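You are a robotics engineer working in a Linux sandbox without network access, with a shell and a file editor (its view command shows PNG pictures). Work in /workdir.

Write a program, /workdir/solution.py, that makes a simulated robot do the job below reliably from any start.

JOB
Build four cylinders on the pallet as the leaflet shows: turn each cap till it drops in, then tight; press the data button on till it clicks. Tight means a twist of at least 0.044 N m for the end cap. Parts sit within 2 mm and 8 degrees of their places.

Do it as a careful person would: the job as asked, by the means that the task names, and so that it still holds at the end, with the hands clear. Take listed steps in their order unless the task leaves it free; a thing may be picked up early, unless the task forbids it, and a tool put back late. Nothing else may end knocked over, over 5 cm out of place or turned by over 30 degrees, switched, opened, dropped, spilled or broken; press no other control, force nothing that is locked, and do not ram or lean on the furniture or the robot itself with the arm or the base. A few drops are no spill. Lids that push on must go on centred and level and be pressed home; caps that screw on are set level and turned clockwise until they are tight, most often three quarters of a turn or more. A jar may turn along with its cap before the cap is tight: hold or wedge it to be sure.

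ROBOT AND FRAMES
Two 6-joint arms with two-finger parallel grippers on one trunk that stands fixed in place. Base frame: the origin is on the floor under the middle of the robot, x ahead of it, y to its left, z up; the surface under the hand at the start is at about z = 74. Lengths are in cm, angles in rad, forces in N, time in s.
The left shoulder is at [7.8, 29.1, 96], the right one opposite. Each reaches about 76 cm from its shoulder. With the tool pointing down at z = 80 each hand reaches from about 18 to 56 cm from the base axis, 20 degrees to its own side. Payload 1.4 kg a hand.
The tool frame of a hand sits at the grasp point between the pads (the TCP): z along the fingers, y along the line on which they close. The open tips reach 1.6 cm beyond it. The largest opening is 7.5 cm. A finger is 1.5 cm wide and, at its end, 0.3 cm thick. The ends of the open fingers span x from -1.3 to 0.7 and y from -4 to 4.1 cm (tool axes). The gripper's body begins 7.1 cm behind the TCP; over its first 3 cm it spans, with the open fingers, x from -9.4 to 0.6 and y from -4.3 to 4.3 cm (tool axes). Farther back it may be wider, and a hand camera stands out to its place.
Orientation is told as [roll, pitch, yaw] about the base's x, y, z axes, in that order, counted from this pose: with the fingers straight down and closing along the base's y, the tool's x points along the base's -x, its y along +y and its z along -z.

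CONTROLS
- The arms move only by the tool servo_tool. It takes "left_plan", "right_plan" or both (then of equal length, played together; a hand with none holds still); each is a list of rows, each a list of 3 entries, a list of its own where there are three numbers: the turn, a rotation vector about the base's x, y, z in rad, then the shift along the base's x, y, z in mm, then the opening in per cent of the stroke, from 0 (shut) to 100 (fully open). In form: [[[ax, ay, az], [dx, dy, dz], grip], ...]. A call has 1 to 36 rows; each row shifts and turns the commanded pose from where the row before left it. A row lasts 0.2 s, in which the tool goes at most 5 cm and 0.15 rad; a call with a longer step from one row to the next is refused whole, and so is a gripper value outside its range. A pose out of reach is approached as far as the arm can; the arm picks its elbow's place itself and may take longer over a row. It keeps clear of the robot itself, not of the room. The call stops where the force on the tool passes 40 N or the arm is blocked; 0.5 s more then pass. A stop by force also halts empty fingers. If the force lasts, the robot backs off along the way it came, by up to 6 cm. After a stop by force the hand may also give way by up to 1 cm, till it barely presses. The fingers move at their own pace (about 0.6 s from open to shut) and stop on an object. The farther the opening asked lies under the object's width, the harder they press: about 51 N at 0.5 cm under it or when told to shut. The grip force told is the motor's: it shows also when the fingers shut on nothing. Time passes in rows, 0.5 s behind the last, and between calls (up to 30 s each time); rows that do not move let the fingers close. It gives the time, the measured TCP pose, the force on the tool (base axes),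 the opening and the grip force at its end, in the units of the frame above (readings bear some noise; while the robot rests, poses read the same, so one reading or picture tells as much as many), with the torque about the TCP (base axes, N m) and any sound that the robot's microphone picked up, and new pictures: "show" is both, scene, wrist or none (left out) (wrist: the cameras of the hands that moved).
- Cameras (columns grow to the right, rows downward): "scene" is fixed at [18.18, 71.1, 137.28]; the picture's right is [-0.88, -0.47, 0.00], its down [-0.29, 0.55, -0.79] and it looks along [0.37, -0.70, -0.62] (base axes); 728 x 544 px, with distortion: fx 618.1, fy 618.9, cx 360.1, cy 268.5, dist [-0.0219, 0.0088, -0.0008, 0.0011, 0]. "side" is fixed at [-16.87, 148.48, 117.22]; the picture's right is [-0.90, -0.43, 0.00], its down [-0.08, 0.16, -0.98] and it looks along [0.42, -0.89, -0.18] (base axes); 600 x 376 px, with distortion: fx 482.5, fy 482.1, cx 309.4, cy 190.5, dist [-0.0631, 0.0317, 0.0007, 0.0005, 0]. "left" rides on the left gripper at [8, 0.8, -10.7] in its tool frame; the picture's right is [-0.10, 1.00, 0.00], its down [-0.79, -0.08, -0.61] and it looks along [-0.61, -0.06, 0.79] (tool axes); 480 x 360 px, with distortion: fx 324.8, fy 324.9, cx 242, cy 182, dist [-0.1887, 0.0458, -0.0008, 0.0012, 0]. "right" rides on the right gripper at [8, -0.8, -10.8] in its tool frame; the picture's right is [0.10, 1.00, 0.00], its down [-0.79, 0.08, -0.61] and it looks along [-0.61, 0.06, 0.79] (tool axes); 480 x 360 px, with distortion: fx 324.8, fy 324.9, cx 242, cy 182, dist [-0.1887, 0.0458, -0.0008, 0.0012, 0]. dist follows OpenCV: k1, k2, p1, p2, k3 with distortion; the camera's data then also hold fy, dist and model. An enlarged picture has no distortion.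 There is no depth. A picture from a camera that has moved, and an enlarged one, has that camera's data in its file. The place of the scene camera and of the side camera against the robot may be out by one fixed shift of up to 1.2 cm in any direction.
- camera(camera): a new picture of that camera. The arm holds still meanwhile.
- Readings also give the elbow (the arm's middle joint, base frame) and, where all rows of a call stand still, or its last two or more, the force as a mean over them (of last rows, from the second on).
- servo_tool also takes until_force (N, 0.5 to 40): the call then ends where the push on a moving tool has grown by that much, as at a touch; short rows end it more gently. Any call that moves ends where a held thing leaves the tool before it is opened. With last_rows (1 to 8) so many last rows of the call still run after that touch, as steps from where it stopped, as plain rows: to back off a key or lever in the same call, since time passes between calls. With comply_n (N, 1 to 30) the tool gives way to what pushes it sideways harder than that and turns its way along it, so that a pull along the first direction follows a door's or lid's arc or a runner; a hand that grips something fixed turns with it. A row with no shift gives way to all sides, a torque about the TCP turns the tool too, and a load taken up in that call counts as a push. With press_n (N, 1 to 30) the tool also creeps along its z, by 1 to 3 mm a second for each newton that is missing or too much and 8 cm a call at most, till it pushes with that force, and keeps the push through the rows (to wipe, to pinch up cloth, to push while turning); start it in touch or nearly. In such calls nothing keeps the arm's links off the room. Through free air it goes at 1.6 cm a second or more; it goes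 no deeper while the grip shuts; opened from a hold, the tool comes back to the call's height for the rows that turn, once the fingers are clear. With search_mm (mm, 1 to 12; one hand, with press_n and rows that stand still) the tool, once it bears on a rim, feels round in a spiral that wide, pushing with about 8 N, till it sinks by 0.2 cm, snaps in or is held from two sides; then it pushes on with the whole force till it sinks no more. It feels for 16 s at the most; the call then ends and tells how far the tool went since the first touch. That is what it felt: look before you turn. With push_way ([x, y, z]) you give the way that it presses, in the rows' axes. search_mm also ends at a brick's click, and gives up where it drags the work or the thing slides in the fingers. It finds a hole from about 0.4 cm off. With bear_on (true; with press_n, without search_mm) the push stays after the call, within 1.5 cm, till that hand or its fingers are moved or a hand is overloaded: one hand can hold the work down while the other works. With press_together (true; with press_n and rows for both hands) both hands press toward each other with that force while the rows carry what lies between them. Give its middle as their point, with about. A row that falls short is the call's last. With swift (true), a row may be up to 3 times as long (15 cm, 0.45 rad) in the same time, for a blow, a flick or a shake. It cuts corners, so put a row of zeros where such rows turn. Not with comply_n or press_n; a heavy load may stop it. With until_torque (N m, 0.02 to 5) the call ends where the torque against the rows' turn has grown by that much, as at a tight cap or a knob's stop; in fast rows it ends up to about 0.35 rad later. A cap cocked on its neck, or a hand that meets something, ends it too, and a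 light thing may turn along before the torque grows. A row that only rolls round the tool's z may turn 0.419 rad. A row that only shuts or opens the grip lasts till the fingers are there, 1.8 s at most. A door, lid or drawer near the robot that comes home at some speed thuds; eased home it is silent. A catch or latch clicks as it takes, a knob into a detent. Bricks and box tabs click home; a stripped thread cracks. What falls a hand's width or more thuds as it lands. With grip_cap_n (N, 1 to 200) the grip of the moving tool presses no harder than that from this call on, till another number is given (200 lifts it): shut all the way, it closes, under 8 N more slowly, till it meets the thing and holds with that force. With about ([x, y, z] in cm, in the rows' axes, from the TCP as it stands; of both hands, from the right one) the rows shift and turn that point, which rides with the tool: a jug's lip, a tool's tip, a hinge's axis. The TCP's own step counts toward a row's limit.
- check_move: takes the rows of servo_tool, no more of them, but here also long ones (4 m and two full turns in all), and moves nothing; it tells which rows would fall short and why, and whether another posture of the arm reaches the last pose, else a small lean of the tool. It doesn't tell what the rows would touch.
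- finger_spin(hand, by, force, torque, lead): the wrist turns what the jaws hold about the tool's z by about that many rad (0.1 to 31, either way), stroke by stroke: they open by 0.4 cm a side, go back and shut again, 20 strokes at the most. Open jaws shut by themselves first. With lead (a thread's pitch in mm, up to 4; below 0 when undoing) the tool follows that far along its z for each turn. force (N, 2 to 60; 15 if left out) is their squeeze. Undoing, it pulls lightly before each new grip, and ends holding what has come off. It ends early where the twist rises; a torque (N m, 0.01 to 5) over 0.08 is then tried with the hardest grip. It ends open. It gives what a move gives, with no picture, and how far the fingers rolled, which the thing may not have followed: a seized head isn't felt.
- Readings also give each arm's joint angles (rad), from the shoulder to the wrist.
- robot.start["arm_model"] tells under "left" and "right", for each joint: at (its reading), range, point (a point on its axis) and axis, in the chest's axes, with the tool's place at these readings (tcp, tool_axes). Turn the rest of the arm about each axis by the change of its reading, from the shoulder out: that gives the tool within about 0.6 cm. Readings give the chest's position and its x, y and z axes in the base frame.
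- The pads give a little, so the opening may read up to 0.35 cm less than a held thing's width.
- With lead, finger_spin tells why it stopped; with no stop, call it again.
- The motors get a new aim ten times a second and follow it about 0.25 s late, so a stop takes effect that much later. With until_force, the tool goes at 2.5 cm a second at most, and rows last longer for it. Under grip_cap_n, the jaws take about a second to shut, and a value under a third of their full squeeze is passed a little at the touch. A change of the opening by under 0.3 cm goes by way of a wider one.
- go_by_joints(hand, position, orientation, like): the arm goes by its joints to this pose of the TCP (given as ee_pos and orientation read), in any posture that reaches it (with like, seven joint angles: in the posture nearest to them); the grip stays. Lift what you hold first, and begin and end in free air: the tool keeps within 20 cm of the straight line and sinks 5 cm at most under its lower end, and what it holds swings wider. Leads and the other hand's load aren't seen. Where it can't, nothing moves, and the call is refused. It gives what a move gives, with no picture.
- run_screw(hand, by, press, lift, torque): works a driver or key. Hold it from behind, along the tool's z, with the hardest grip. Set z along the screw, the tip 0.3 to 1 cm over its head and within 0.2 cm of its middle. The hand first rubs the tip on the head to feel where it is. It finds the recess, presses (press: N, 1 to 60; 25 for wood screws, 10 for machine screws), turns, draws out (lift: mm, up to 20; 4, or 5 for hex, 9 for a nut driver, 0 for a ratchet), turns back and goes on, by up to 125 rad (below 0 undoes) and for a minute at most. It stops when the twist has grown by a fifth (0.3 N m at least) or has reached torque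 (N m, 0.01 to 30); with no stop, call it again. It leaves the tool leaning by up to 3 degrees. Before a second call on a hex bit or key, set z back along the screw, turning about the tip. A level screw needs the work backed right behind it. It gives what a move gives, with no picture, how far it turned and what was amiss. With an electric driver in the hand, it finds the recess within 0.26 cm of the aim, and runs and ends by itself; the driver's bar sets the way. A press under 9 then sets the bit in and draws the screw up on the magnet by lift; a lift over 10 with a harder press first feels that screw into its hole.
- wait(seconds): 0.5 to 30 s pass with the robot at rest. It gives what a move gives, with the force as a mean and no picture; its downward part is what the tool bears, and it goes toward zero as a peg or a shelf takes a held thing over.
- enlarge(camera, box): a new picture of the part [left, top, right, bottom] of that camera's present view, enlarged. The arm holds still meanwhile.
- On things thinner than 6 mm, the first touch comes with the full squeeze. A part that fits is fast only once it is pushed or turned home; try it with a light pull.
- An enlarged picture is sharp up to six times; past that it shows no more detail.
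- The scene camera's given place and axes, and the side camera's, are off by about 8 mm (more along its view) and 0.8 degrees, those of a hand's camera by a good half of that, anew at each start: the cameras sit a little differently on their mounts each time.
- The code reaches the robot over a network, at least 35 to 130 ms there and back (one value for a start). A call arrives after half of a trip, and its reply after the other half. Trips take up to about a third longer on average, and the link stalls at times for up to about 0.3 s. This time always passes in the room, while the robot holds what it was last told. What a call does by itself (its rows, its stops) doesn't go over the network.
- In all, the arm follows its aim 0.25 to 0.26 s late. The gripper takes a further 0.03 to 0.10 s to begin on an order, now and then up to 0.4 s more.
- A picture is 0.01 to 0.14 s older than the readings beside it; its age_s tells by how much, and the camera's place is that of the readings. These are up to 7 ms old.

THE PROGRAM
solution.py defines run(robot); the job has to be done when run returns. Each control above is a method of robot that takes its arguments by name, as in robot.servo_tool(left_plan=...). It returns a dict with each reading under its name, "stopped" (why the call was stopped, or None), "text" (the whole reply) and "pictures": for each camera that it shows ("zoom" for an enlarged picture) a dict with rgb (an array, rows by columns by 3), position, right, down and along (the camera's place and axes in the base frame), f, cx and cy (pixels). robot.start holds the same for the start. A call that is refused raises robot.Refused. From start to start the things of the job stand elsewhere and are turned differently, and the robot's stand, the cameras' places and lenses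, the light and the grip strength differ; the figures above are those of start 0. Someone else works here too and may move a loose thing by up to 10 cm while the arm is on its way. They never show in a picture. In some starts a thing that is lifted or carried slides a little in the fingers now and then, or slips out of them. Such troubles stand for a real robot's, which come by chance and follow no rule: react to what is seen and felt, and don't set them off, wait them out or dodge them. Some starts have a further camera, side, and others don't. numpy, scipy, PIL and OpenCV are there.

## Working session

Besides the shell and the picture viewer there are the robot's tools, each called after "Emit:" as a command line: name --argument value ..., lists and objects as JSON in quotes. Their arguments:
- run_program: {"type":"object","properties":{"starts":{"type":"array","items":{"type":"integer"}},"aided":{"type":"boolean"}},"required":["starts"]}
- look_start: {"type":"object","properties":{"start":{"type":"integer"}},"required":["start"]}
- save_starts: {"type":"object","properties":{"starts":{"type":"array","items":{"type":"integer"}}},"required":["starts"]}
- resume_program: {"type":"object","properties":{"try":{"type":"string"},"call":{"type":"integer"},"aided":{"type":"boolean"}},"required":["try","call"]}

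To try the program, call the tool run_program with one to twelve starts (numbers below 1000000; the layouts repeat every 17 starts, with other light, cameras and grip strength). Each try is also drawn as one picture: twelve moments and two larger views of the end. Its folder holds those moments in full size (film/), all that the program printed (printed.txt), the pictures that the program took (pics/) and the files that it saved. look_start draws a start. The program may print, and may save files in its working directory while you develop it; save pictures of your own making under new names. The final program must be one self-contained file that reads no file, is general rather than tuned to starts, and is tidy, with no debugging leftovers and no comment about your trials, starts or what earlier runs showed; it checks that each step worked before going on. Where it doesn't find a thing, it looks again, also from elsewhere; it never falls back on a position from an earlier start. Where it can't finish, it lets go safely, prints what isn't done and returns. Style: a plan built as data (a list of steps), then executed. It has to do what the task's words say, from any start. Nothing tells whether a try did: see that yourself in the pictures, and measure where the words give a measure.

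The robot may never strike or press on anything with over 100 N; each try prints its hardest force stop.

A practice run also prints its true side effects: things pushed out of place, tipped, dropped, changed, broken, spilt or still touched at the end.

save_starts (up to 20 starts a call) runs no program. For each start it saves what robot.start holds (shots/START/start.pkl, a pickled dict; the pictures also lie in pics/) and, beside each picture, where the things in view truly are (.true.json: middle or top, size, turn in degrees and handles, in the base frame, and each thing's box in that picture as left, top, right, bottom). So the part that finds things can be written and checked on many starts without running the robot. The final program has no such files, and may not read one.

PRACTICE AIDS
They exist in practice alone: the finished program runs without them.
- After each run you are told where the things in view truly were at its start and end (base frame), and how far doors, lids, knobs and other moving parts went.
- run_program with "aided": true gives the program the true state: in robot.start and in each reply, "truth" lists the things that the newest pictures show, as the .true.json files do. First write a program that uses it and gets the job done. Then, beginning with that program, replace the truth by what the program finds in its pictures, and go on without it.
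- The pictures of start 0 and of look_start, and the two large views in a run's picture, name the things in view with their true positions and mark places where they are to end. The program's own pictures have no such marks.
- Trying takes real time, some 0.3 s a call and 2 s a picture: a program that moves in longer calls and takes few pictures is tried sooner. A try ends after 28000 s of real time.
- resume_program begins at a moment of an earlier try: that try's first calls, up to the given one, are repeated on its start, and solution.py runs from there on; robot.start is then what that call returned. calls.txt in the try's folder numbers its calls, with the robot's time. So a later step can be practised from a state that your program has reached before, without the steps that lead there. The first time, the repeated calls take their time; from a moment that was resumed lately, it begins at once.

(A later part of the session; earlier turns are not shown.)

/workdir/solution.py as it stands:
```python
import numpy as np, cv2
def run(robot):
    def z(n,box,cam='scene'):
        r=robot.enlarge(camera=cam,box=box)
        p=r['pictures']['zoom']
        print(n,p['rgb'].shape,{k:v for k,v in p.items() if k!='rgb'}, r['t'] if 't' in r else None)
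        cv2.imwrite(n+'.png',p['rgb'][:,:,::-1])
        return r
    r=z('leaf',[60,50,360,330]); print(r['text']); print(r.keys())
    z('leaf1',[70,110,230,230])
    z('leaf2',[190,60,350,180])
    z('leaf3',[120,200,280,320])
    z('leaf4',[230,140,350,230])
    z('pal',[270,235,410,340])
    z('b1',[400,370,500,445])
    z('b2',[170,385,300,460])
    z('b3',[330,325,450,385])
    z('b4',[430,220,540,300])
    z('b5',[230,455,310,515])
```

Emit:
run_program --starts '[0]' --aided true

```text
start 0: the program ran to its end; ended at 1 s after 11 calls; force stops 0; side effects: none; picture: runs/002_start0/film.png
truly, at the start (base frame, cm): workpiece pallet middle [55.2, 6.6, 76.4], turned 92.0 degrees; wide-bore barrel middle [32.5, 19.8, 75.2], turned -121.0 degrees; large piston middle [40.6, 29.1, 75.1], turned -40.0 degrees; coil spring middle [52.4, 28.5, 74.8], turned 38.0 degrees; narrow-bore barrel middle [59.0, 36.9, 75.2], turned -32.0 degrees; small piston middle [36.5, -8.8, 75.1], turned -24.0 degrees; coil spring middle [32.4, -12.5, 74.8], turned -18.0 degrees; wide-bore barrel middle [39.6, 13.9, 75.2], turned 171.0 degrees; large piston middle [46.3, 16.5, 75.1], turned 153.0 degrees; coil spring middle [38.1, 2.9, 74.8], turned 24.0 degrees; narrow-bore barrel middle [61.6, 20.9, 75.2], turned 63.0 degrees; small piston middle [27.7, 27.6, 75.1], turned 104.0 degrees; coil spring middle [54.2, -12.4, 74.8], turned -50.0 degrees; end cap middle [60.3, -19.8, 74.4], turned 6.0 degrees; end cap middle [50.4, -4.3, 74.4], turned 40.0 degrees; end cap middle [42.3, -11.1, 74.4], turned -89.0 degrees
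truly, at the end (base frame, cm): workpiece pallet middle [55.2, 6.6, 76.4], turned 92.0 degrees; wide-bore barrel middle [32.5, 19.8, 75.2], turned -121.0 degrees; large piston middle [40.6, 29.1, 75.1], turned -40.0 degrees; coil spring middle [52.4, 28.5, 74.8], turned 38.0 degrees; narrow-bore barrel middle [59.0, 36.9, 75.2], turned -32.0 degrees; small piston middle [36.5, -8.8, 75.1], turned -24.0 degrees; coil spring middle [32.4, -12.5, 74.8], turned -18.0 degrees; wide-bore barrel middle [39.6, 13.9, 75.2], turned 171.0 degrees; large piston middle [46.3, 16.5, 75.1], turned 153.0 degrees; coil spring middle [38.1, 2.9, 74.8], turned 24.0 degrees; narrow-bore barrel middle [61.6, 20.9, 75.2], turned 63.0 degrees; small piston middle [27.7, 27.6, 75.1], turned 104.0 degrees; coil spring middle [54.2, -12.4, 74.8], turned -50.0 degrees; end cap middle [60.3, -19.8, 74.4], turned 6.0 degrees; end cap middle [50.4, -4.3, 74.4], turned 40.0 degrees; end cap middle [42.3, -11.1, 74.4], turned -89.0 degrees
4669,  0.    ]), 'down': array([-0.2886,  0.5467, -0.786 ]), 'along': array([ 0.3669, -0.6951, -0.6182]), 'f': 2780.3, 'cx': 1313.9, 'cy': 715.8, 'age_s': 0.023} None
leaf2 (543, 728, 3) {'position': array([ 18.18,  71.1 , 137.28]), 'right': array([-0.8843, -0.4669,  0.    ]), 'down': array([-0.2886,  0.5467, -0.786 ]), 'along': array([ 0.3669, -0.6951, -0.6182]), 'f': 2782.2, 'cx': 771.4, 'cy': 940.6, 'age_s': 0.053} None
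leaf3 (543, 728, 3) {'position': array([ 18.18,  71.1 , 137.28]), 'right': array([-0.8843, -0.4669,  0.    ]), 'down': array([-0.2886,  0.5467, -0.786 ]), 'along': array([ 0.3669, -0.6951, -0.6182]), 'f': 2787.9, 'cx': 1088.8, 'cy': 309.4, 'age_s': 0.026} None
leaf4 (543, 728, 3) {'position': array([ 18.18,  71.1 , 137.28]), 'right': array([-0.8843, -0.4669,  0.    ]), 'down': array([-0.2886,  0.5467, -0.786 ]), 'along': array([ 0.3669, -0.6951, -0.6182]), 'f': 3723.2, 'cx': 787.1, 'cy': 774.4, 'age_s': 0.046} None
pal (543, 728, 3) {'position': array([ 18.18,  71.1 , 137.28]), 'right': array([-0.8843, -0.4669,  0.    ]), 'down': array([-0.2886,  0.5467, -0.786 ]), 'along': array([ 0.3669, -0.6951, -0.6182]), 'f': 3197.1, 'cx': 468.3, 'cy': 172.9, 'age_s': 0.053} None
b1 (543, 728, 3) {'position': array([ 18.18,  71.1 , 137.28]), 'right': array([-0.8843, -0.4669,  0.    ]), 'down': array([-0.2886,  0.5467, -0.786 ]), 'along': array([ 0.3669, -0.6951, -0.6182]), 'f': 4451.5, 'cx': -284.8, 'cy': -731.0, 'age_s': 0.026} None
b2 (543, 728, 3) {'position': array([ 18.18,  71.1 , 137.28]), 'right': array([-0.8843, -0.4669,  0.    ]), 'down': array([-0.2886,  0.5467, -0.786 ]), 'along': array([ 0.3669, -0.6951, -0.6182]), 'f': 3435.7, 'cx': 1062.6, 'cy': -587.2, 'age_s': 0.032} None
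b3 (543, 728, 3) {'position': array([ 18.18,  71.1 , 137.28]), 'right': array([-0.8843, -0.4669,  0.    ]), 'down': array([-0.2886,  0.5467, -0.786 ]), 'along': array([ 0.3669, -0.6951, -0.6182]), 'f': 3746.8, 'cx': 182.6, 'cy': -253.0, 'age_s': 0.029} None
b4 (543, 728, 3) {'position': array([ 18.18,  71.1 , 137.28]), 'right': array([-0.8843, -0.4669,  0.    ]), 'down': array([-0.2886,  0.5467, -0.786 ]), 'along': array([ 0.3669, -0.6951, -0.6182]), 'f': 4082.8, 'cx': -461.5, 'cy': 327.1, 'age_s': 0.049} None
b5 (543, 728, 3) {'position': array([ 18.18,  71.1 , 137.28]), 'right': array([-0.8843, -0.4669,  0.    ]), 'down': array([-0.2886,  0.5467, -0.786 ]), 'along': array([ 0.3669, -0.6951, -0.6182]), 'f': 5519.2, 'cx': 1173.0, 'cy': -1668.3, 'age_s': 0.045} None
```

```bash
cd /workdir; ls -R runs | head -60; head -30 runs/002_start0/printed.txt | cut -c1-400; cat runs/002_start0/calls.txt
```

```text
runs:
002_start0

runs/002_start0:
b1.png
b2.png
b3.png
b4.png
b5.png
calls.txt
film
film.png
leaf.png
leaf1.png
leaf2.png
leaf3.png
leaf4.png
pal.png
pics
printed.txt
solution.py

runs/002_start0/film:
00_0s.png
01_0s.png
02_0s.png
03_0s.png
04_0s.png
05_0s.png
06_1s.png
07_1s.png
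08_1s.png
09_1s.png
10_1s.png
11_1s.png

runs/002_start0/pics:
000_left.json
000_left.png
000_right.json
000_right.png
000_scene.json
000_scene.png
000_side.json
000_side.png
001_zoom.json
001_zoom.png
002_zoom.json
002_zoom.png
003_zoom.json
003_zoom.png
004_zoom.json
004_zoom.png
005_zoom.json
005_zoom.png
006_zoom.json
006_zoom.png
007_zoom.json
007_zoom.png
008_zoom.json
leaf (543, 728, 3) {'position': array([ 18.18,  71.1 , 137.28]), 'right': array([-0.8843, -0.4669,  0.    ]), 'down': array([-0.2886,  0.5467, -0.786 ]), 'along': array([ 0.3669, -0.6951, -0.6182]), 'f': 1191.3, 'cx': 655.6, 'cy': 423.3, 'age_s': 0.05} None
1.93 times; it has an f, cx and cy of its own
dict_keys(['stopped', 'text', '1.93 times; it has an f, cx and cy of its own', 'truth', 'pictures'])
leaf1 (543, 728, 3) {'position': array([ 18.18,  71.1 , 137.28]), 'right': array([-0.8843, -0.4669,  0.    ]), 'down': array([-0.2886,  0.5467, -0.786 ]), 'along': array([ 0.3669, -0.6951, -0.6182]), 'f': 2780.3, 'cx': 1313.9, 'cy': 715.8, 'age_s': 0.023} None
leaf2 (543, 728, 3) {'position': array([ 18.18,  71.1 , 137.28]), 'right': array([-0.8843, -0.4669,  0.    ]), 'down': array([-0.2886,  0.5467, -0.786 ]), 'along': array([ 0.3669, -0.6951, -0.6182]), 'f': 2782.2, 'cx': 771.4, 'cy': 940.6, 'age_s': 0.053} None
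leaf3 (543, 728, 3) {'position': array([ 18.18,  71.1 , 137.28]), 'right': array([-0.8843, -0.4669,  0.    ]), 'down': array([-0.2886,  0.5467, -0.786 ]), 'along': array([ 0.3669, -0.6951, -0.6182]), 'f': 2787.9, 'cx': 1088.8, 'cy': 309.4, 'age_s': 0.026} None
leaf4 (543, 728, 3) {'position': array([ 18.18,  71.1 , 137.28]), 'right': array([-0.8843, -0.4669,  0.    ]), 'down': array([-0.2886,  0.5467, -0.786 ]), 'along': array([ 0.3669, -0.6951, -0.6182]), 'f': 3723.2, 'cx': 787.1, 'cy': 774.4, 'age_s': 0.046} None
pal (543, 728, 3) {'position': array([ 18.18,  71.1 , 137.28]), 'right': array([-0.8843, -0.4669,  0.    ]), 'down': array([-0.2886,  0.5467, -0.786 ]), 'along': array([ 0.3669, -0.6951, -0.6182]), 'f': 3197.1, 'cx': 468.3, 'cy': 172.9, 'age_s': 0.053} None
b1 (543, 728, 3) {'position': array([ 18.18,  71.1 , 137.28]), 'right': array([-0.8843, -0.4669,  0.    ]), 'down': array([-0.2886,  0.5467, -0.786 ]), 'along': array([ 0.3669, -0.6951, -0.6182]), 'f': 4451.5, 'cx': -284.8, 'cy': -731.0, 'age_s': 0.026} None
b2 (543, 728, 3) {'position': array([ 18.18,  71.1 , 137.28]), 'right': array([-0.8843, -0.4669,  0.    ]), 'down': array([-0.2886,  0.5467, -0.786 ]), 'along': array([ 0.3669, -0.6951, -0.6182]), 'f': 3435.7, 'cx': 1062.6, 'cy': -587.2, 'age_s': 0.032} None
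b3 (543, 728, 3) {'position': array([ 18.18,  71.1 , 137.28]), 'right': array([-0.8843, -0.4669,  0.    ]), 'down': array([-0.2886,  0.5467, -0.786 ]), 'along': array([ 0.3669, -0.6951, -0.6182]), 'f': 3746.8, 'cx': 182.6, 'cy': -253.0, 'age_s': 0.029} None
b4 (543, 728, 3) {'position': array([ 18.18,  71.1 , 137.28]), 'right': array([-0.8843, -0.4669,  0.    ]), 'down': array([-0.2886,  0.5467, -0.786 ]), 'along': array([ 0.3669, -0.6951, -0.6182]), 'f': 4082.8, 'cx': -461.5, 'cy': 327.1, 'age_s': 0.049} None
b5 (543, 728, 3) {'position': array([ 18.18,  71.1 , 137.28]), 'right': array([-0.8843, -0.4669,  0.    ]), 'down': array([-0.2886,  0.5467, -0.786 ]), 'along': array([ 0.3669, -0.6951, -0.6182]), 'f': 5519.2, 'cx': 1173.0, 'cy': -1668.3, 'age_s': 0.045} None
1 0.1 s enlarge
2 0.2 s enlarge
3 0.4 s enlarge
4 0.5 s enlarge
5 0.6 s enlarge
6 0.8 s enlarge
7 0.9 s enlarge
8 1.1 s enlarge
9 1.2 s enlarge
10 1.3 s enlarge
11 1.4 s enlarge
```

```bash
cd /workdir; cat > mont.py <<'EOF'
import sys,cv2,numpy as np
def mont(files,out,cols=2,scale=1.0,label=True):
    ims=[cv2.imread(f) if isinstance(f,str) else f for f in files]
    h=max(i.shape[0] for i in ims); w=max(i.shape[1] for i in ims)
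    rows=(len(ims)+cols-1)//cols
    M=np.zeros((rows*h,cols*w,3),np.uint8)
    for k,i in enumerate(ims):
        r,c=divmod(k,cols); M[r*h:r*h+i.shape[0],c*w:c*w+i.shape[1]]=i
        if label and isinstance(files[k],str): cv2.putText(M,files[k].split('/')[-1][:-4],(c*w+3,r*h+int(14/scale)),0,0.5/scale,(255,0,255),max(1,int(1/scale)))
    if scale!=1: M=cv2.resize(M,None,fx=scale,fy=scale,interpolation=cv2.INTER_AREA)
    cv2.imwrite(out,M)
if __name__=='__main__':
    mont(sys.argv[4:],sys.argv[1],int(sys.argv[2]),float(sys.argv[3]))
EOF
R=runs/002_start0; python3 mont.py view/a.png 2 1 $R/leaf1.png $R/leaf2.png $R/leaf3.png $R/leaf4.png; python3 mont.py view/b.png 2 1 $R/pal.png $R/b1.png $R/b2.png $R/b3.png $R/b4.png $R/b5.png
```

```text
(no output)
```

View /workdir/view/a.png

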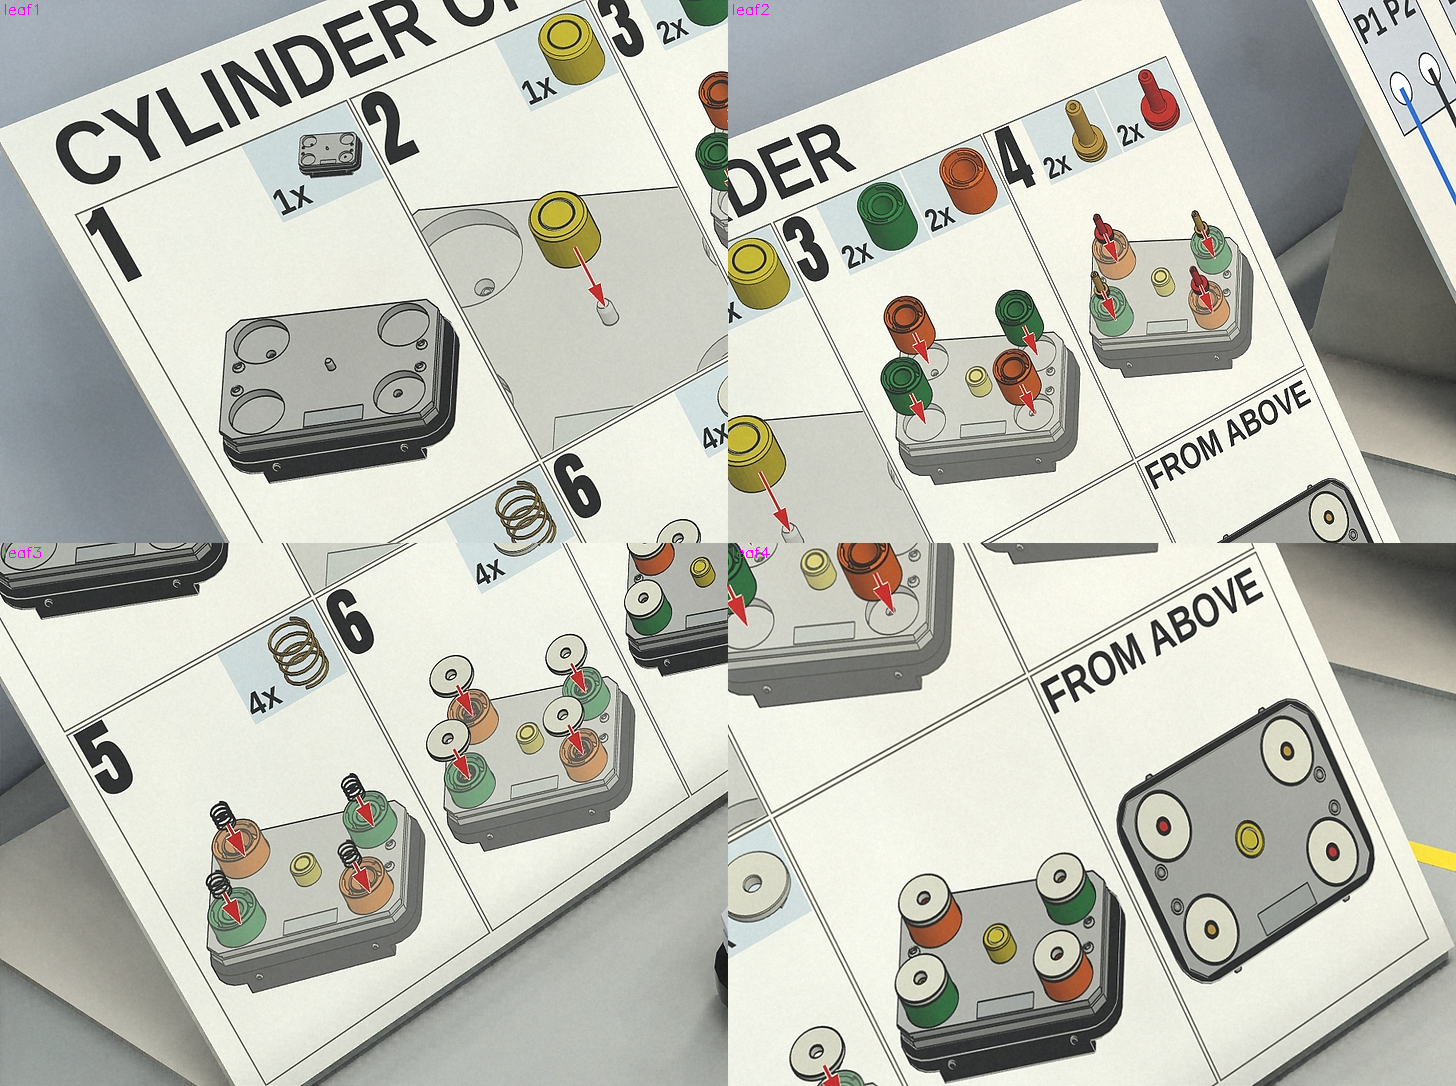

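View /workdir/view/b.png

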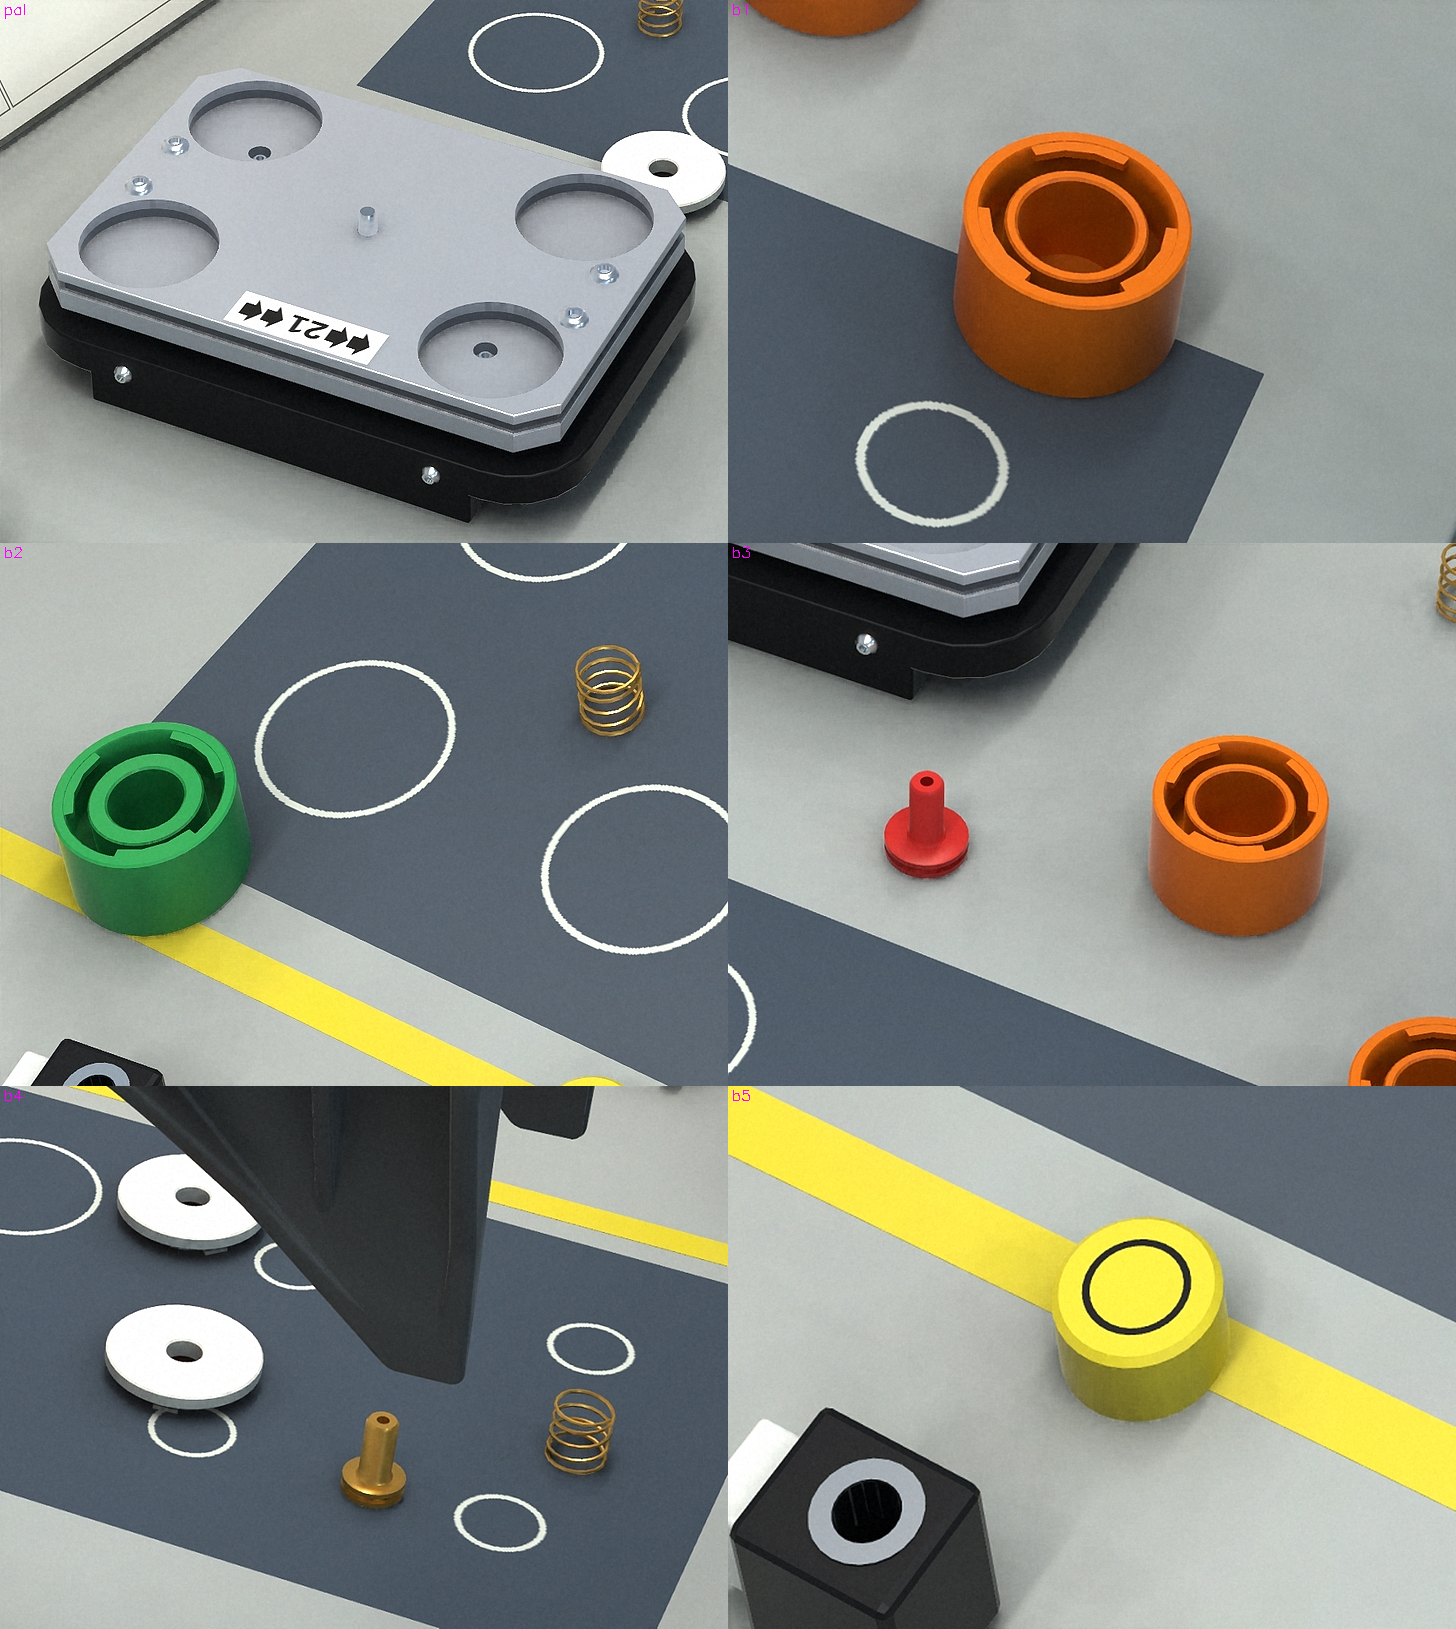

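```bash
cd /workdir
cat > kin.py <<'EOF'
import numpy as np
from scipy.spatial.transform import Rotation as Rot
DOWN=np.diag([-1.,1.,-1.])
def rot(v): return Rot.from_rotvec(v).as_matrix()
def logr(R): return Rot.from_matrix(R).as_rotvec()
def tool(yaw,lean): return rot([0,0,yaw])@rot([0,-lean,0])@DOWN
class Kin:
    def __init__(s,m,chest=(0,0,96)):
        k=[0,1,3,4,5,6]
        s.at=np.array(m['at'])[k]; s.rng=np.array(m['range'])[k]; s.pt=np.array(m['point'])[k]+chest
        s.ax=np.array(m['axis'])[k]; s.ax/=np.linalg.norm(s.ax,axis=1)[:,None]
        s.p=np.array(m['tcp'])+chest; s.R=Rot.from_matrix(np.array(m['tool_axes']).T).as_matrix()
    def fk(s,q,jac=False):
        R=np.eye(3);t=np.zeros(3);A=[];P=[]
        for i in range(6):
            A.append(R@s.ax[i]);P.append(R@s.pt[i]+t)
            Ri=rot(s.ax[i]*(q[i]-s.at[i])); t=t+R@(s.pt[i]-Ri@s.pt[i]); R=R@Ri
        p=R@s.p+t; R=R@s.R
        if not jac: return p,R
        A=np.array(A);P=np.array(P)
        return p,R,np.vstack([np.cross(A,p-P).T,A.T])
    def ik(s,p,R,q=None,n=60):
        q=s.at.copy() if q is None else q.copy()
        for i in range(n):
            a,B,J=s.fk(q,True); e=np.r_[p-a,20*logr(R@B.T)]; J[3:]*=20
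            if np.linalg.norm(e)<1e-3: return q
            d=np.linalg.solve(J.T@J+0.3*np.eye(6),J.T@e); d*=min(1,0.3/np.abs(d).max())
            q=np.clip(q+d,s.rng[:,0],s.rng[:,1])
        return q if np.linalg.norm(e)<0.02 else None
EOF
python3 - <<'EOF'
import pickle,numpy as np
from kin import *
d=pickle.load(open('shots/0/start.pkl','rb'))
K=Kin(d['arm_model']['left'])
print(np.round(K.fk(np.zeros(6))[0],2))
for lean in [0,10,20,25,30,35,40,45]:
  out=[]
  for z in [76,82,88,94,100]:
    ok=[]
    q=None
    for r in np.arange(10,80,1.0):
        qq=K.ik(np.array([6+r,30,z]),tool(0,np.radians(lean)),q)
        if qq is not None: q=qq; ok.append((r,qq[2]))
    out.append((z,ok[0][0],ok[-1][0],[r for r,e in ok if e>0.7][-1]))
  print(lean,[tuple(map(int,o)) for o in out])
for r in [30,40,48]:
    print(r,K.ik(np.array([6+r,30,80]),tool(0,0)).round(2))
import json,glob
for s in range(17):
    T={}
    for f in glob.glob(f'shots/{s}/pics/*.true.json'):
        for t in json.load(open(f))['things']:
            T[(t['name'],tuple(t['centre']))]=t
    p=[t for t in T.values() if 'pallet' in t['name']][0]
    a=np.radians(p['yaw']); R=np.array([[np.cos(a),-np.sin(a)],[np.sin(a),np.cos(a)]])
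    pk=np.array([[3.1,5.3],[3.1,-5.3],[-3.1,5.3],[-3.1,-5.3]])@R.T+p['centre'][:2]
    L=np.linalg.norm(pk-[6,30],axis=1);Rr=np.linalg.norm(pk-[6,-30],axis=1)
    P=np.array([t['centre'][:2] for t in T.values() if 'pallet' not in t['name']])
    m=np.minimum(np.linalg.norm(P-[6,30],axis=1),np.linalg.norm(P-[6,-30],axis=1))
    D=np.linalg.norm(P[:,None]-P[None],axis=2)+99*np.eye(len(P))
    q=(P-p['centre'][:2])@R
    dp=np.hypot(np.maximum(abs(q[:,0])-6.1,0),np.maximum(abs(q[:,1])-8.9,0))
    print(s,'pockets L',L.round(),'R',Rr.round(),'parts',np.sort(m)[[0,-3,-2,-1]].round(),'minsep',D.min().round(1),'to pallet',dp.min().round(1))
EOF
```

```text
[  6.4   13.37 154.31]
0 [(76, 10, 49, 47), (82, 10, 48, 46), (88, 10, 46, 45), (94, 10, 42, 42), (100, 10, 35, 35)]
10 [(76, 10, 53, 51), (82, 10, 52, 51), (88, 10, 50, 49), (94, 10, 48, 46), (100, 10, 43, 43)]
20 [(76, 14, 57, 56), (82, 10, 56, 55), (88, 10, 55, 53), (94, 10, 52, 51), (100, 10, 49, 47)]
25 [(76, 16, 59, 58), (82, 10, 58, 57), (88, 10, 57, 55), (94, 10, 55, 53), (100, 10, 51, 50)]
30 [(76, 19, 61, 60), (82, 10, 61, 59), (88, 10, 59, 58), (94, 10, 57, 55), (100, 10, 54, 52)]
35 [(76, 21, 63, 62), (82, 10, 63, 61), (88, 10, 61, 60), (94, 10, 59, 58), (100, 10, 56, 55)]
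40 [(76, 23, 65, 64), (82, 19, 65, 63), (88, 10, 64, 62), (94, 10, 62, 60), (100, 10, 59, 57)]
45 [(76, 25, 67, 66), (82, 22, 67, 65), (88, 13, 66, 64), (94, 10, 64, 62), (100, 10, 61, 59)]
30 [0.   0.49 1.98 0.68 1.57 0.  ]
40 [0.   0.82 1.4  0.92 1.57 0.  ]
48 [0.   1.27 0.54 1.33 1.57 0.  ]
0 pockets L [48. 58. 51. 61.] R [59. 67. 55. 64.] parts [22. 53. 55. 56.] minsep 5.5 to pallet 4.1
1 pockets L [44. 37. 49. 42.] R [40. 48. 45. 52.] parts [22. 47. 53. 53.] minsep 6.1 to pallet 4.7
2 pockets L [67. 59. 71. 64.] R [52. 55. 58. 61.] parts [29. 50. 53. 59.] minsep 4.5 to pallet 7.1
3 pockets L [50. 43. 55. 48.] R [39. 46. 44. 50.] parts [25. 55. 56. 57.] minsep 4.4 to pallet 3.2
4 pockets L [47. 56. 50. 59.] R [58. 67. 54. 64.] parts [26. 51. 55. 62.] minsep 5.7 to pallet 5.5
5 pockets L [49. 57. 45. 53.] R [44. 39. 39. 33.] parts [19. 48. 50. 52.] minsep 5.4 to pallet 4.0
6 pockets L [50. 42. 54. 47.] R [41. 48. 47. 53.] parts [23. 58. 58. 59.] minsep 5.0 to pallet 4.1
7 pockets L [41. 38. 46. 44.] R [52. 61. 56. 64.] parts [19. 41. 44. 46.] minsep 3.8 to pallet 6.2
8 pockets L [48. 40. 52. 45.] R [37. 44. 42. 49.] parts [18. 50. 51. 54.] minsep 4.1 to pallet 4.6
9 pockets L [39. 46. 34. 43.] R [49. 41. 45. 37.] parts [20. 49. 50. 54.] minsep 5.2 to pallet 3.4
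10 pockets L [48. 39. 51. 43.] R [38. 44. 44. 49.] parts [22. 50. 52. 54.] minsep 5.1 to pallet 4.7
11 pockets L [42. 40. 48. 46.] R [52. 62. 56. 64.] parts [23. 41. 49. 50.] minsep 5.0 to pallet 4.7
12 pockets L [57. 50. 61. 55.] R [46. 52. 52. 57.] parts [23. 59. 60. 61.] minsep 5.6 to pallet 4.4
13 pockets L [58. 49. 56. 46.] R [61. 53. 65. 58.] parts [24. 57. 58. 60.] minsep 4.1 to pallet 4.9
14 pockets L [43. 42. 49. 48.] R [62. 71. 66. 74.] parts [26. 55. 58. 64.] minsep 6.6 to pallet 3.6
15 pockets L [49. 41. 46. 37.] R [50. 42. 54. 47.] parts [12. 42. 45. 50.] minsep 3.7 to pallet 5.6
16 pockets L [58. 51. 63. 56.] R [43. 48. 49. 54.] parts [25. 57. 58. 66.] minsep 5.5 to pallet 3.0
```

```bash
cd /workdir; cat > explib.py <<'EOF'
import pickle,cv2,time
LOG=[]
class Ex:
    def __init__(s,robot):
        s.r=robot; s.last=robot.start; s.n=0
        s.grip={'left':100,'right':100}
    def pose(s,h):
        o=s.last[h+'_orientation']
        return np.array(s.last[h+'_ee_pos']),Rot.from_euler('xyz',o).as_matrix()@DOWN
    def rows(s,h,rows,tag='',**kw):
        r=s.r.servo_tool(**{h+'_plan':[[list(map(float,a)),list(map(float,b)),float(g)] for a,b,g in rows]},**kw)
        s.last=r; s.grip[h]=rows[-1][2]
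        LOG.append(dict(tag=tag,h=h,rows=rows,kw=kw,r={k:v for k,v in r.items() if k!='pictures'}))
        print(tag,r['t'],r[h+'_ee_pos'],r[h+'_orientation'],'F',r[h+'_force'],'T',r[h+'_wrist_torque'],'w',r[h+'_grip_width'],r[h+'_grasp_force'],r['stopped'] or '',[k+':'+str(r[k]) for k in r if 'sound' in k or 'hear' in k])
        return r
    def by(s,h,d=(0,0,0),w=(0,0,0),g=None,n=None,tag='',still=0,**kw):
        d=np.array(d,float);w=np.array(w,float);g=s.grip[h] if g is None else g
        n=n or max(1,int(np.ceil(max(np.linalg.norm(d)/3,np.linalg.norm(w)/0.12))))
        return s.rows(h,[(w/n,d*10/n,g)]*n+[(np.zeros(3),np.zeros(3),g)]*still,tag,**kw)
    def to(s,h,p,R,**kw):
        a,B=s.pose(h); return s.by(h,np.array(p)-a,logr(R@B.T),**kw)
    def pic(s,cam,name,box=None):
        r=s.r.camera(camera=cam) if box is None else s.r.enlarge(camera=cam,box=list(box))
        p=r['pictures'][cam if box is None else 'zoom']
        cv2.imwrite(name+'.png',p['rgb'][:,:,::-1])
        LOG.append(dict(tag=name,pic={k:v for k,v in p.items() if k!='rgb'},truth=r.get('truth')))
        return p
def save(): pickle.dump(LOG,open('log.pkl','wb'))
EOF
cat > e1.py <<'EOF'
def run(robot):
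    e=Ex(robot); h='left'
    r=e.by(h,tag='zero'); print(r['text'])
    e.by(h,tag='zero')
    e.to(h,[34,2,88],tool(-0.6,0),tag='above')
    e.by(h,tag='zero')
    e.by(h,tag='zero')
    e.pic(h,'a'); e.pic(h,'az',[0,0,480,360]); e.pic(h,'az2',[120,60,360,240])
    e.by(h,g=0,tag='shut',still=3)
    e.pic(h,'b'); e.pic(h,'bz',[180,90,300,180]);e.pic(h,'bz2',[120,60,360,240])
    e.by(h,g=100,tag='open',still=3)
    for ax in range(3):
        for sgn in (1,-1):
            for i in range(8):
                d=np.zeros(3); d[ax]=0.1*sgn
                e.by(h,d,tag=f'step{ax}{sgn}')
                e.pic(h,f's{ax}_{sgn}_{i}',[40,0,440,300])
    e.pic('scene','sc')
    save()
EOF
cat kin.py explib.py e1.py > solution.py
```

```text
(no output)
```

Emit:
run_program --starts '[9]'

```text
start 9: the program ran to its end; ended at 51 s after 110 calls; force stops 0; side effects: none; picture: runs/003_start9/film.png
truly, at the start (base frame, cm): workpiece pallet middle [34.6, 1.5, 76.4], turned 2.0 degrees; wide-bore barrel middle [37.9, 26.3, 75.2], turned 56.0 degrees; large piston middle [28.4, 19.0, 75.1], turned 149.0 degrees; coil spring middle [23.4, -20.6, 74.8], turned -116.0 degrees; narrow-bore barrel middle [35.4, 18.0, 75.2], turned 169.0 degrees; small piston middle [43.8, 10.6, 75.1], turned 83.0 degrees; coil spring middle [49.7, -5.7, 74.8], turned -9.0 degrees; wide-bore barrel middle [55.1, 24.2, 75.2], turned 78.0 degrees; large piston middle [54.8, 7.8, 75.1], turned -77.0 degrees; coil spring middle [40.3, -27.1, 74.8], turned -78.0 degrees; narrow-bore barrel middle [44.4, 19.5, 75.2], turned 81.0 degrees; small piston middle [23.5, 17.3, 75.1], turned 146.0 degrees; coil spring middle [48.0, -25.3, 74.8], turned 140.0 degrees; end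 cap middle [38.9, -32.9, 74.4], turned 28.0 degrees; end cap middle [28.7, -13.6, 74.4], turned 57.0 degrees; end cap middle [40.9, -17.8, 74.4], turned -72.0 degrees
truly, at the end (base frame, cm): workpiece pallet middle [34.6, 1.5, 76.4], turned 2.0 degrees; wide-bore barrel middle [37.9, 26.3, 75.2], turned 56.0 degrees; large piston middle [28.4, 19.0, 75.1], turned 149.0 degrees; coil spring middle [23.4, -20.6, 74.8], turned -116.0 degrees; narrow-bore barrel middle [35.4, 18.0, 75.2], turned 169.0 degrees; small piston middle [43.8, 10.6, 75.1], turned 83.0 degrees; coil spring middle [49.7, -5.7, 74.8], turned -9.0 degrees; wide-bore barrel middle [55.1, 24.2, 75.2], turned 78.0 degrees; large piston middle [54.8, 7.8, 75.1], turned -77.0 degrees; coil spring middle [40.3, -27.1, 74.8], turned -78.0 degrees; narrow-bore barrel middle [44.4, 19.5, 75.2], turned 81.0 degrees; small piston middle [23.5, 17.3, 75.1], turned 146.0 degrees; coil spring middle [48.0, -25.3, 74.8], turned 140.0 degrees; end cap middle [38.9, -32.9, 74.4], turned 28.0 degrees; end cap middle [28.7, -13.6, 74.4], turned 57.0 degrees; end cap middle [40.9, -17.8, 74.4], turned -72.0 degrees
7.5 0.1  []
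step1-1 32.5 [33.53, 3.46, 88.72] [0.0, 0.009, -0.557] F [-1.0, 0.5, -1.0] T [-0.01, 0.04, 0.0] w 7.5 0.2  []
step1-1 33.3 [33.62, 3.34, 88.84] [-0.002, 0.004, -0.557] F [-0.8, 0.5, 0.1] T [0.01, -0.02, -0.05] w 7.5 0.1  []
step1-1 34.2 [33.67, 3.27, 88.92] [-0.002, 0.0, -0.557] F [-1.2, 1.4, -0.6] T [0.03, -0.03, 0.03] w 7.5 0.1  []
step1-1 35.0 [33.75, 3.1, 88.98] [-0.003, -0.004, -0.557] F [-1.8, 0.9, -0.1] T [-0.04, 0.01, 0.0] w 7.5 0.0  []
step1-1 35.9 [33.8, 3.0, 89.04] [-0.004, -0.007, -0.557] F [0.2, 0.5, 1.8] T [0.02, 0.04, -0.03] w 7.5 0.1  []
step1-1 36.8 [33.79, 2.9, 88.98] [-0.004, -0.005, -0.557] F [-1.4, 2.3, -0.4] T [0.01, 0.0, -0.02] w 7.5 0.2  []
step21 37.6 [33.85, 2.84, 89.11] [-0.003, -0.007, -0.557] F [-2.2, 1.3, 0.8] T [-0.01, -0.01, 0.0] w 7.5 0.0  []
step21 38.5 [33.9, 2.78, 89.23] [-0.003, -0.011, -0.557] F [4.3, -3.4, 1.8] T [-0.01, 0.03, -0.06] w 7.5 0.0  []
step21 39.3 [33.85, 2.87, 89.23] [-0.004, -0.005, -0.557] F [-1.3, 2.5, -0.5] T [-0.01, 0.0, -0.06] w 7.5 0.0  []
step21 40.3 [33.81, 2.83, 89.21] [-0.004, -0.005, -0.557] F [-4.5, 5.3, -1.7] T [0.02, 0.07, 0.0] w 7.5 0.1  []
step21 41.2 [33.81, 2.92, 89.32] [-0.004, -0.003, -0.555] F [4.9, -3.1, -0.5] T [-0.07, -0.03, -0.01] w 7.5 0.0  []
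step21 42.1 [33.78, 2.84, 89.42] [-0.004, -0.003, -0.557] F [2.9, -1.7, 0.8] T [0.04, 0.01, -0.02] w 7.5 0.1  []
step21 42.9 [33.76, 2.87, 89.5] [-0.002, -0.002, -0.557] F [-0.4, 1.3, -0.6] T [0.0, -0.01, -0.03] w 7.5 0.1  []
step21 43.8 [33.73, 2.87, 89.64] [-0.002, 0.0, -0.557] F [-2.0, 2.9, -1.7] T [-0.02, -0.01, -0.05] w 7.5 0.1  []
step2-1 44.6 [33.77, 2.85, 89.64] [-0.002, -0.002, -0.557] F [0.3, 0.2, 0.1] T [0.02, 0.01, 0.0] w 7.5 0.0  []
step2-1 45.5 [33.77, 2.84, 89.63] [-0.002, -0.002, -0.557] F [1.0, -0.3, 1.3] T [-0.01, -0.02, -0.03] w 7.5 0.0  []
step2-1 46.3 [33.77, 2.84, 89.62] [-0.002, -0.002, -0.557] F [0.7, -0.9, -0.2] T [-0.02, 0.03, -0.03] w 7.5 0.0  []
step2-1 47.2 [33.67, 2.96, 89.37] [-0.002, 0.002, -0.557] F [2.9, -2.4, 1.2] T [0.04, 0.03, -0.02] w 7.5 0.1  []
step2-1 48.0 [33.68, 2.93, 89.34] [-0.002, 0.002, -0.557] F [0.9, 0.3, 0.4] T [0.0, 0.05, -0.04] w 7.5 0.1  []
step2-1 48.9 [33.74, 2.86, 89.32] [-0.002, -0.002, -0.557] F [0.8, -0.2, 0.2] T [0.01, 0.04, -0.04] w 7.5 0.0  []
step2-1 49.8 [33.73, 2.85, 89.2] [-0.002, -0.002, -0.557] F [0.9, -1.1, 1.0] T [0.03, 0.05, -0.02] w 7.5 0.1  []
step2-1 50.7 [33.73, 2.87, 89.2] [-0.002, -0.002, -0.557] F [0.5, -1.2, -0.5] T [0.07, 0.05, -0.02] w 7.5 0.2  []
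```

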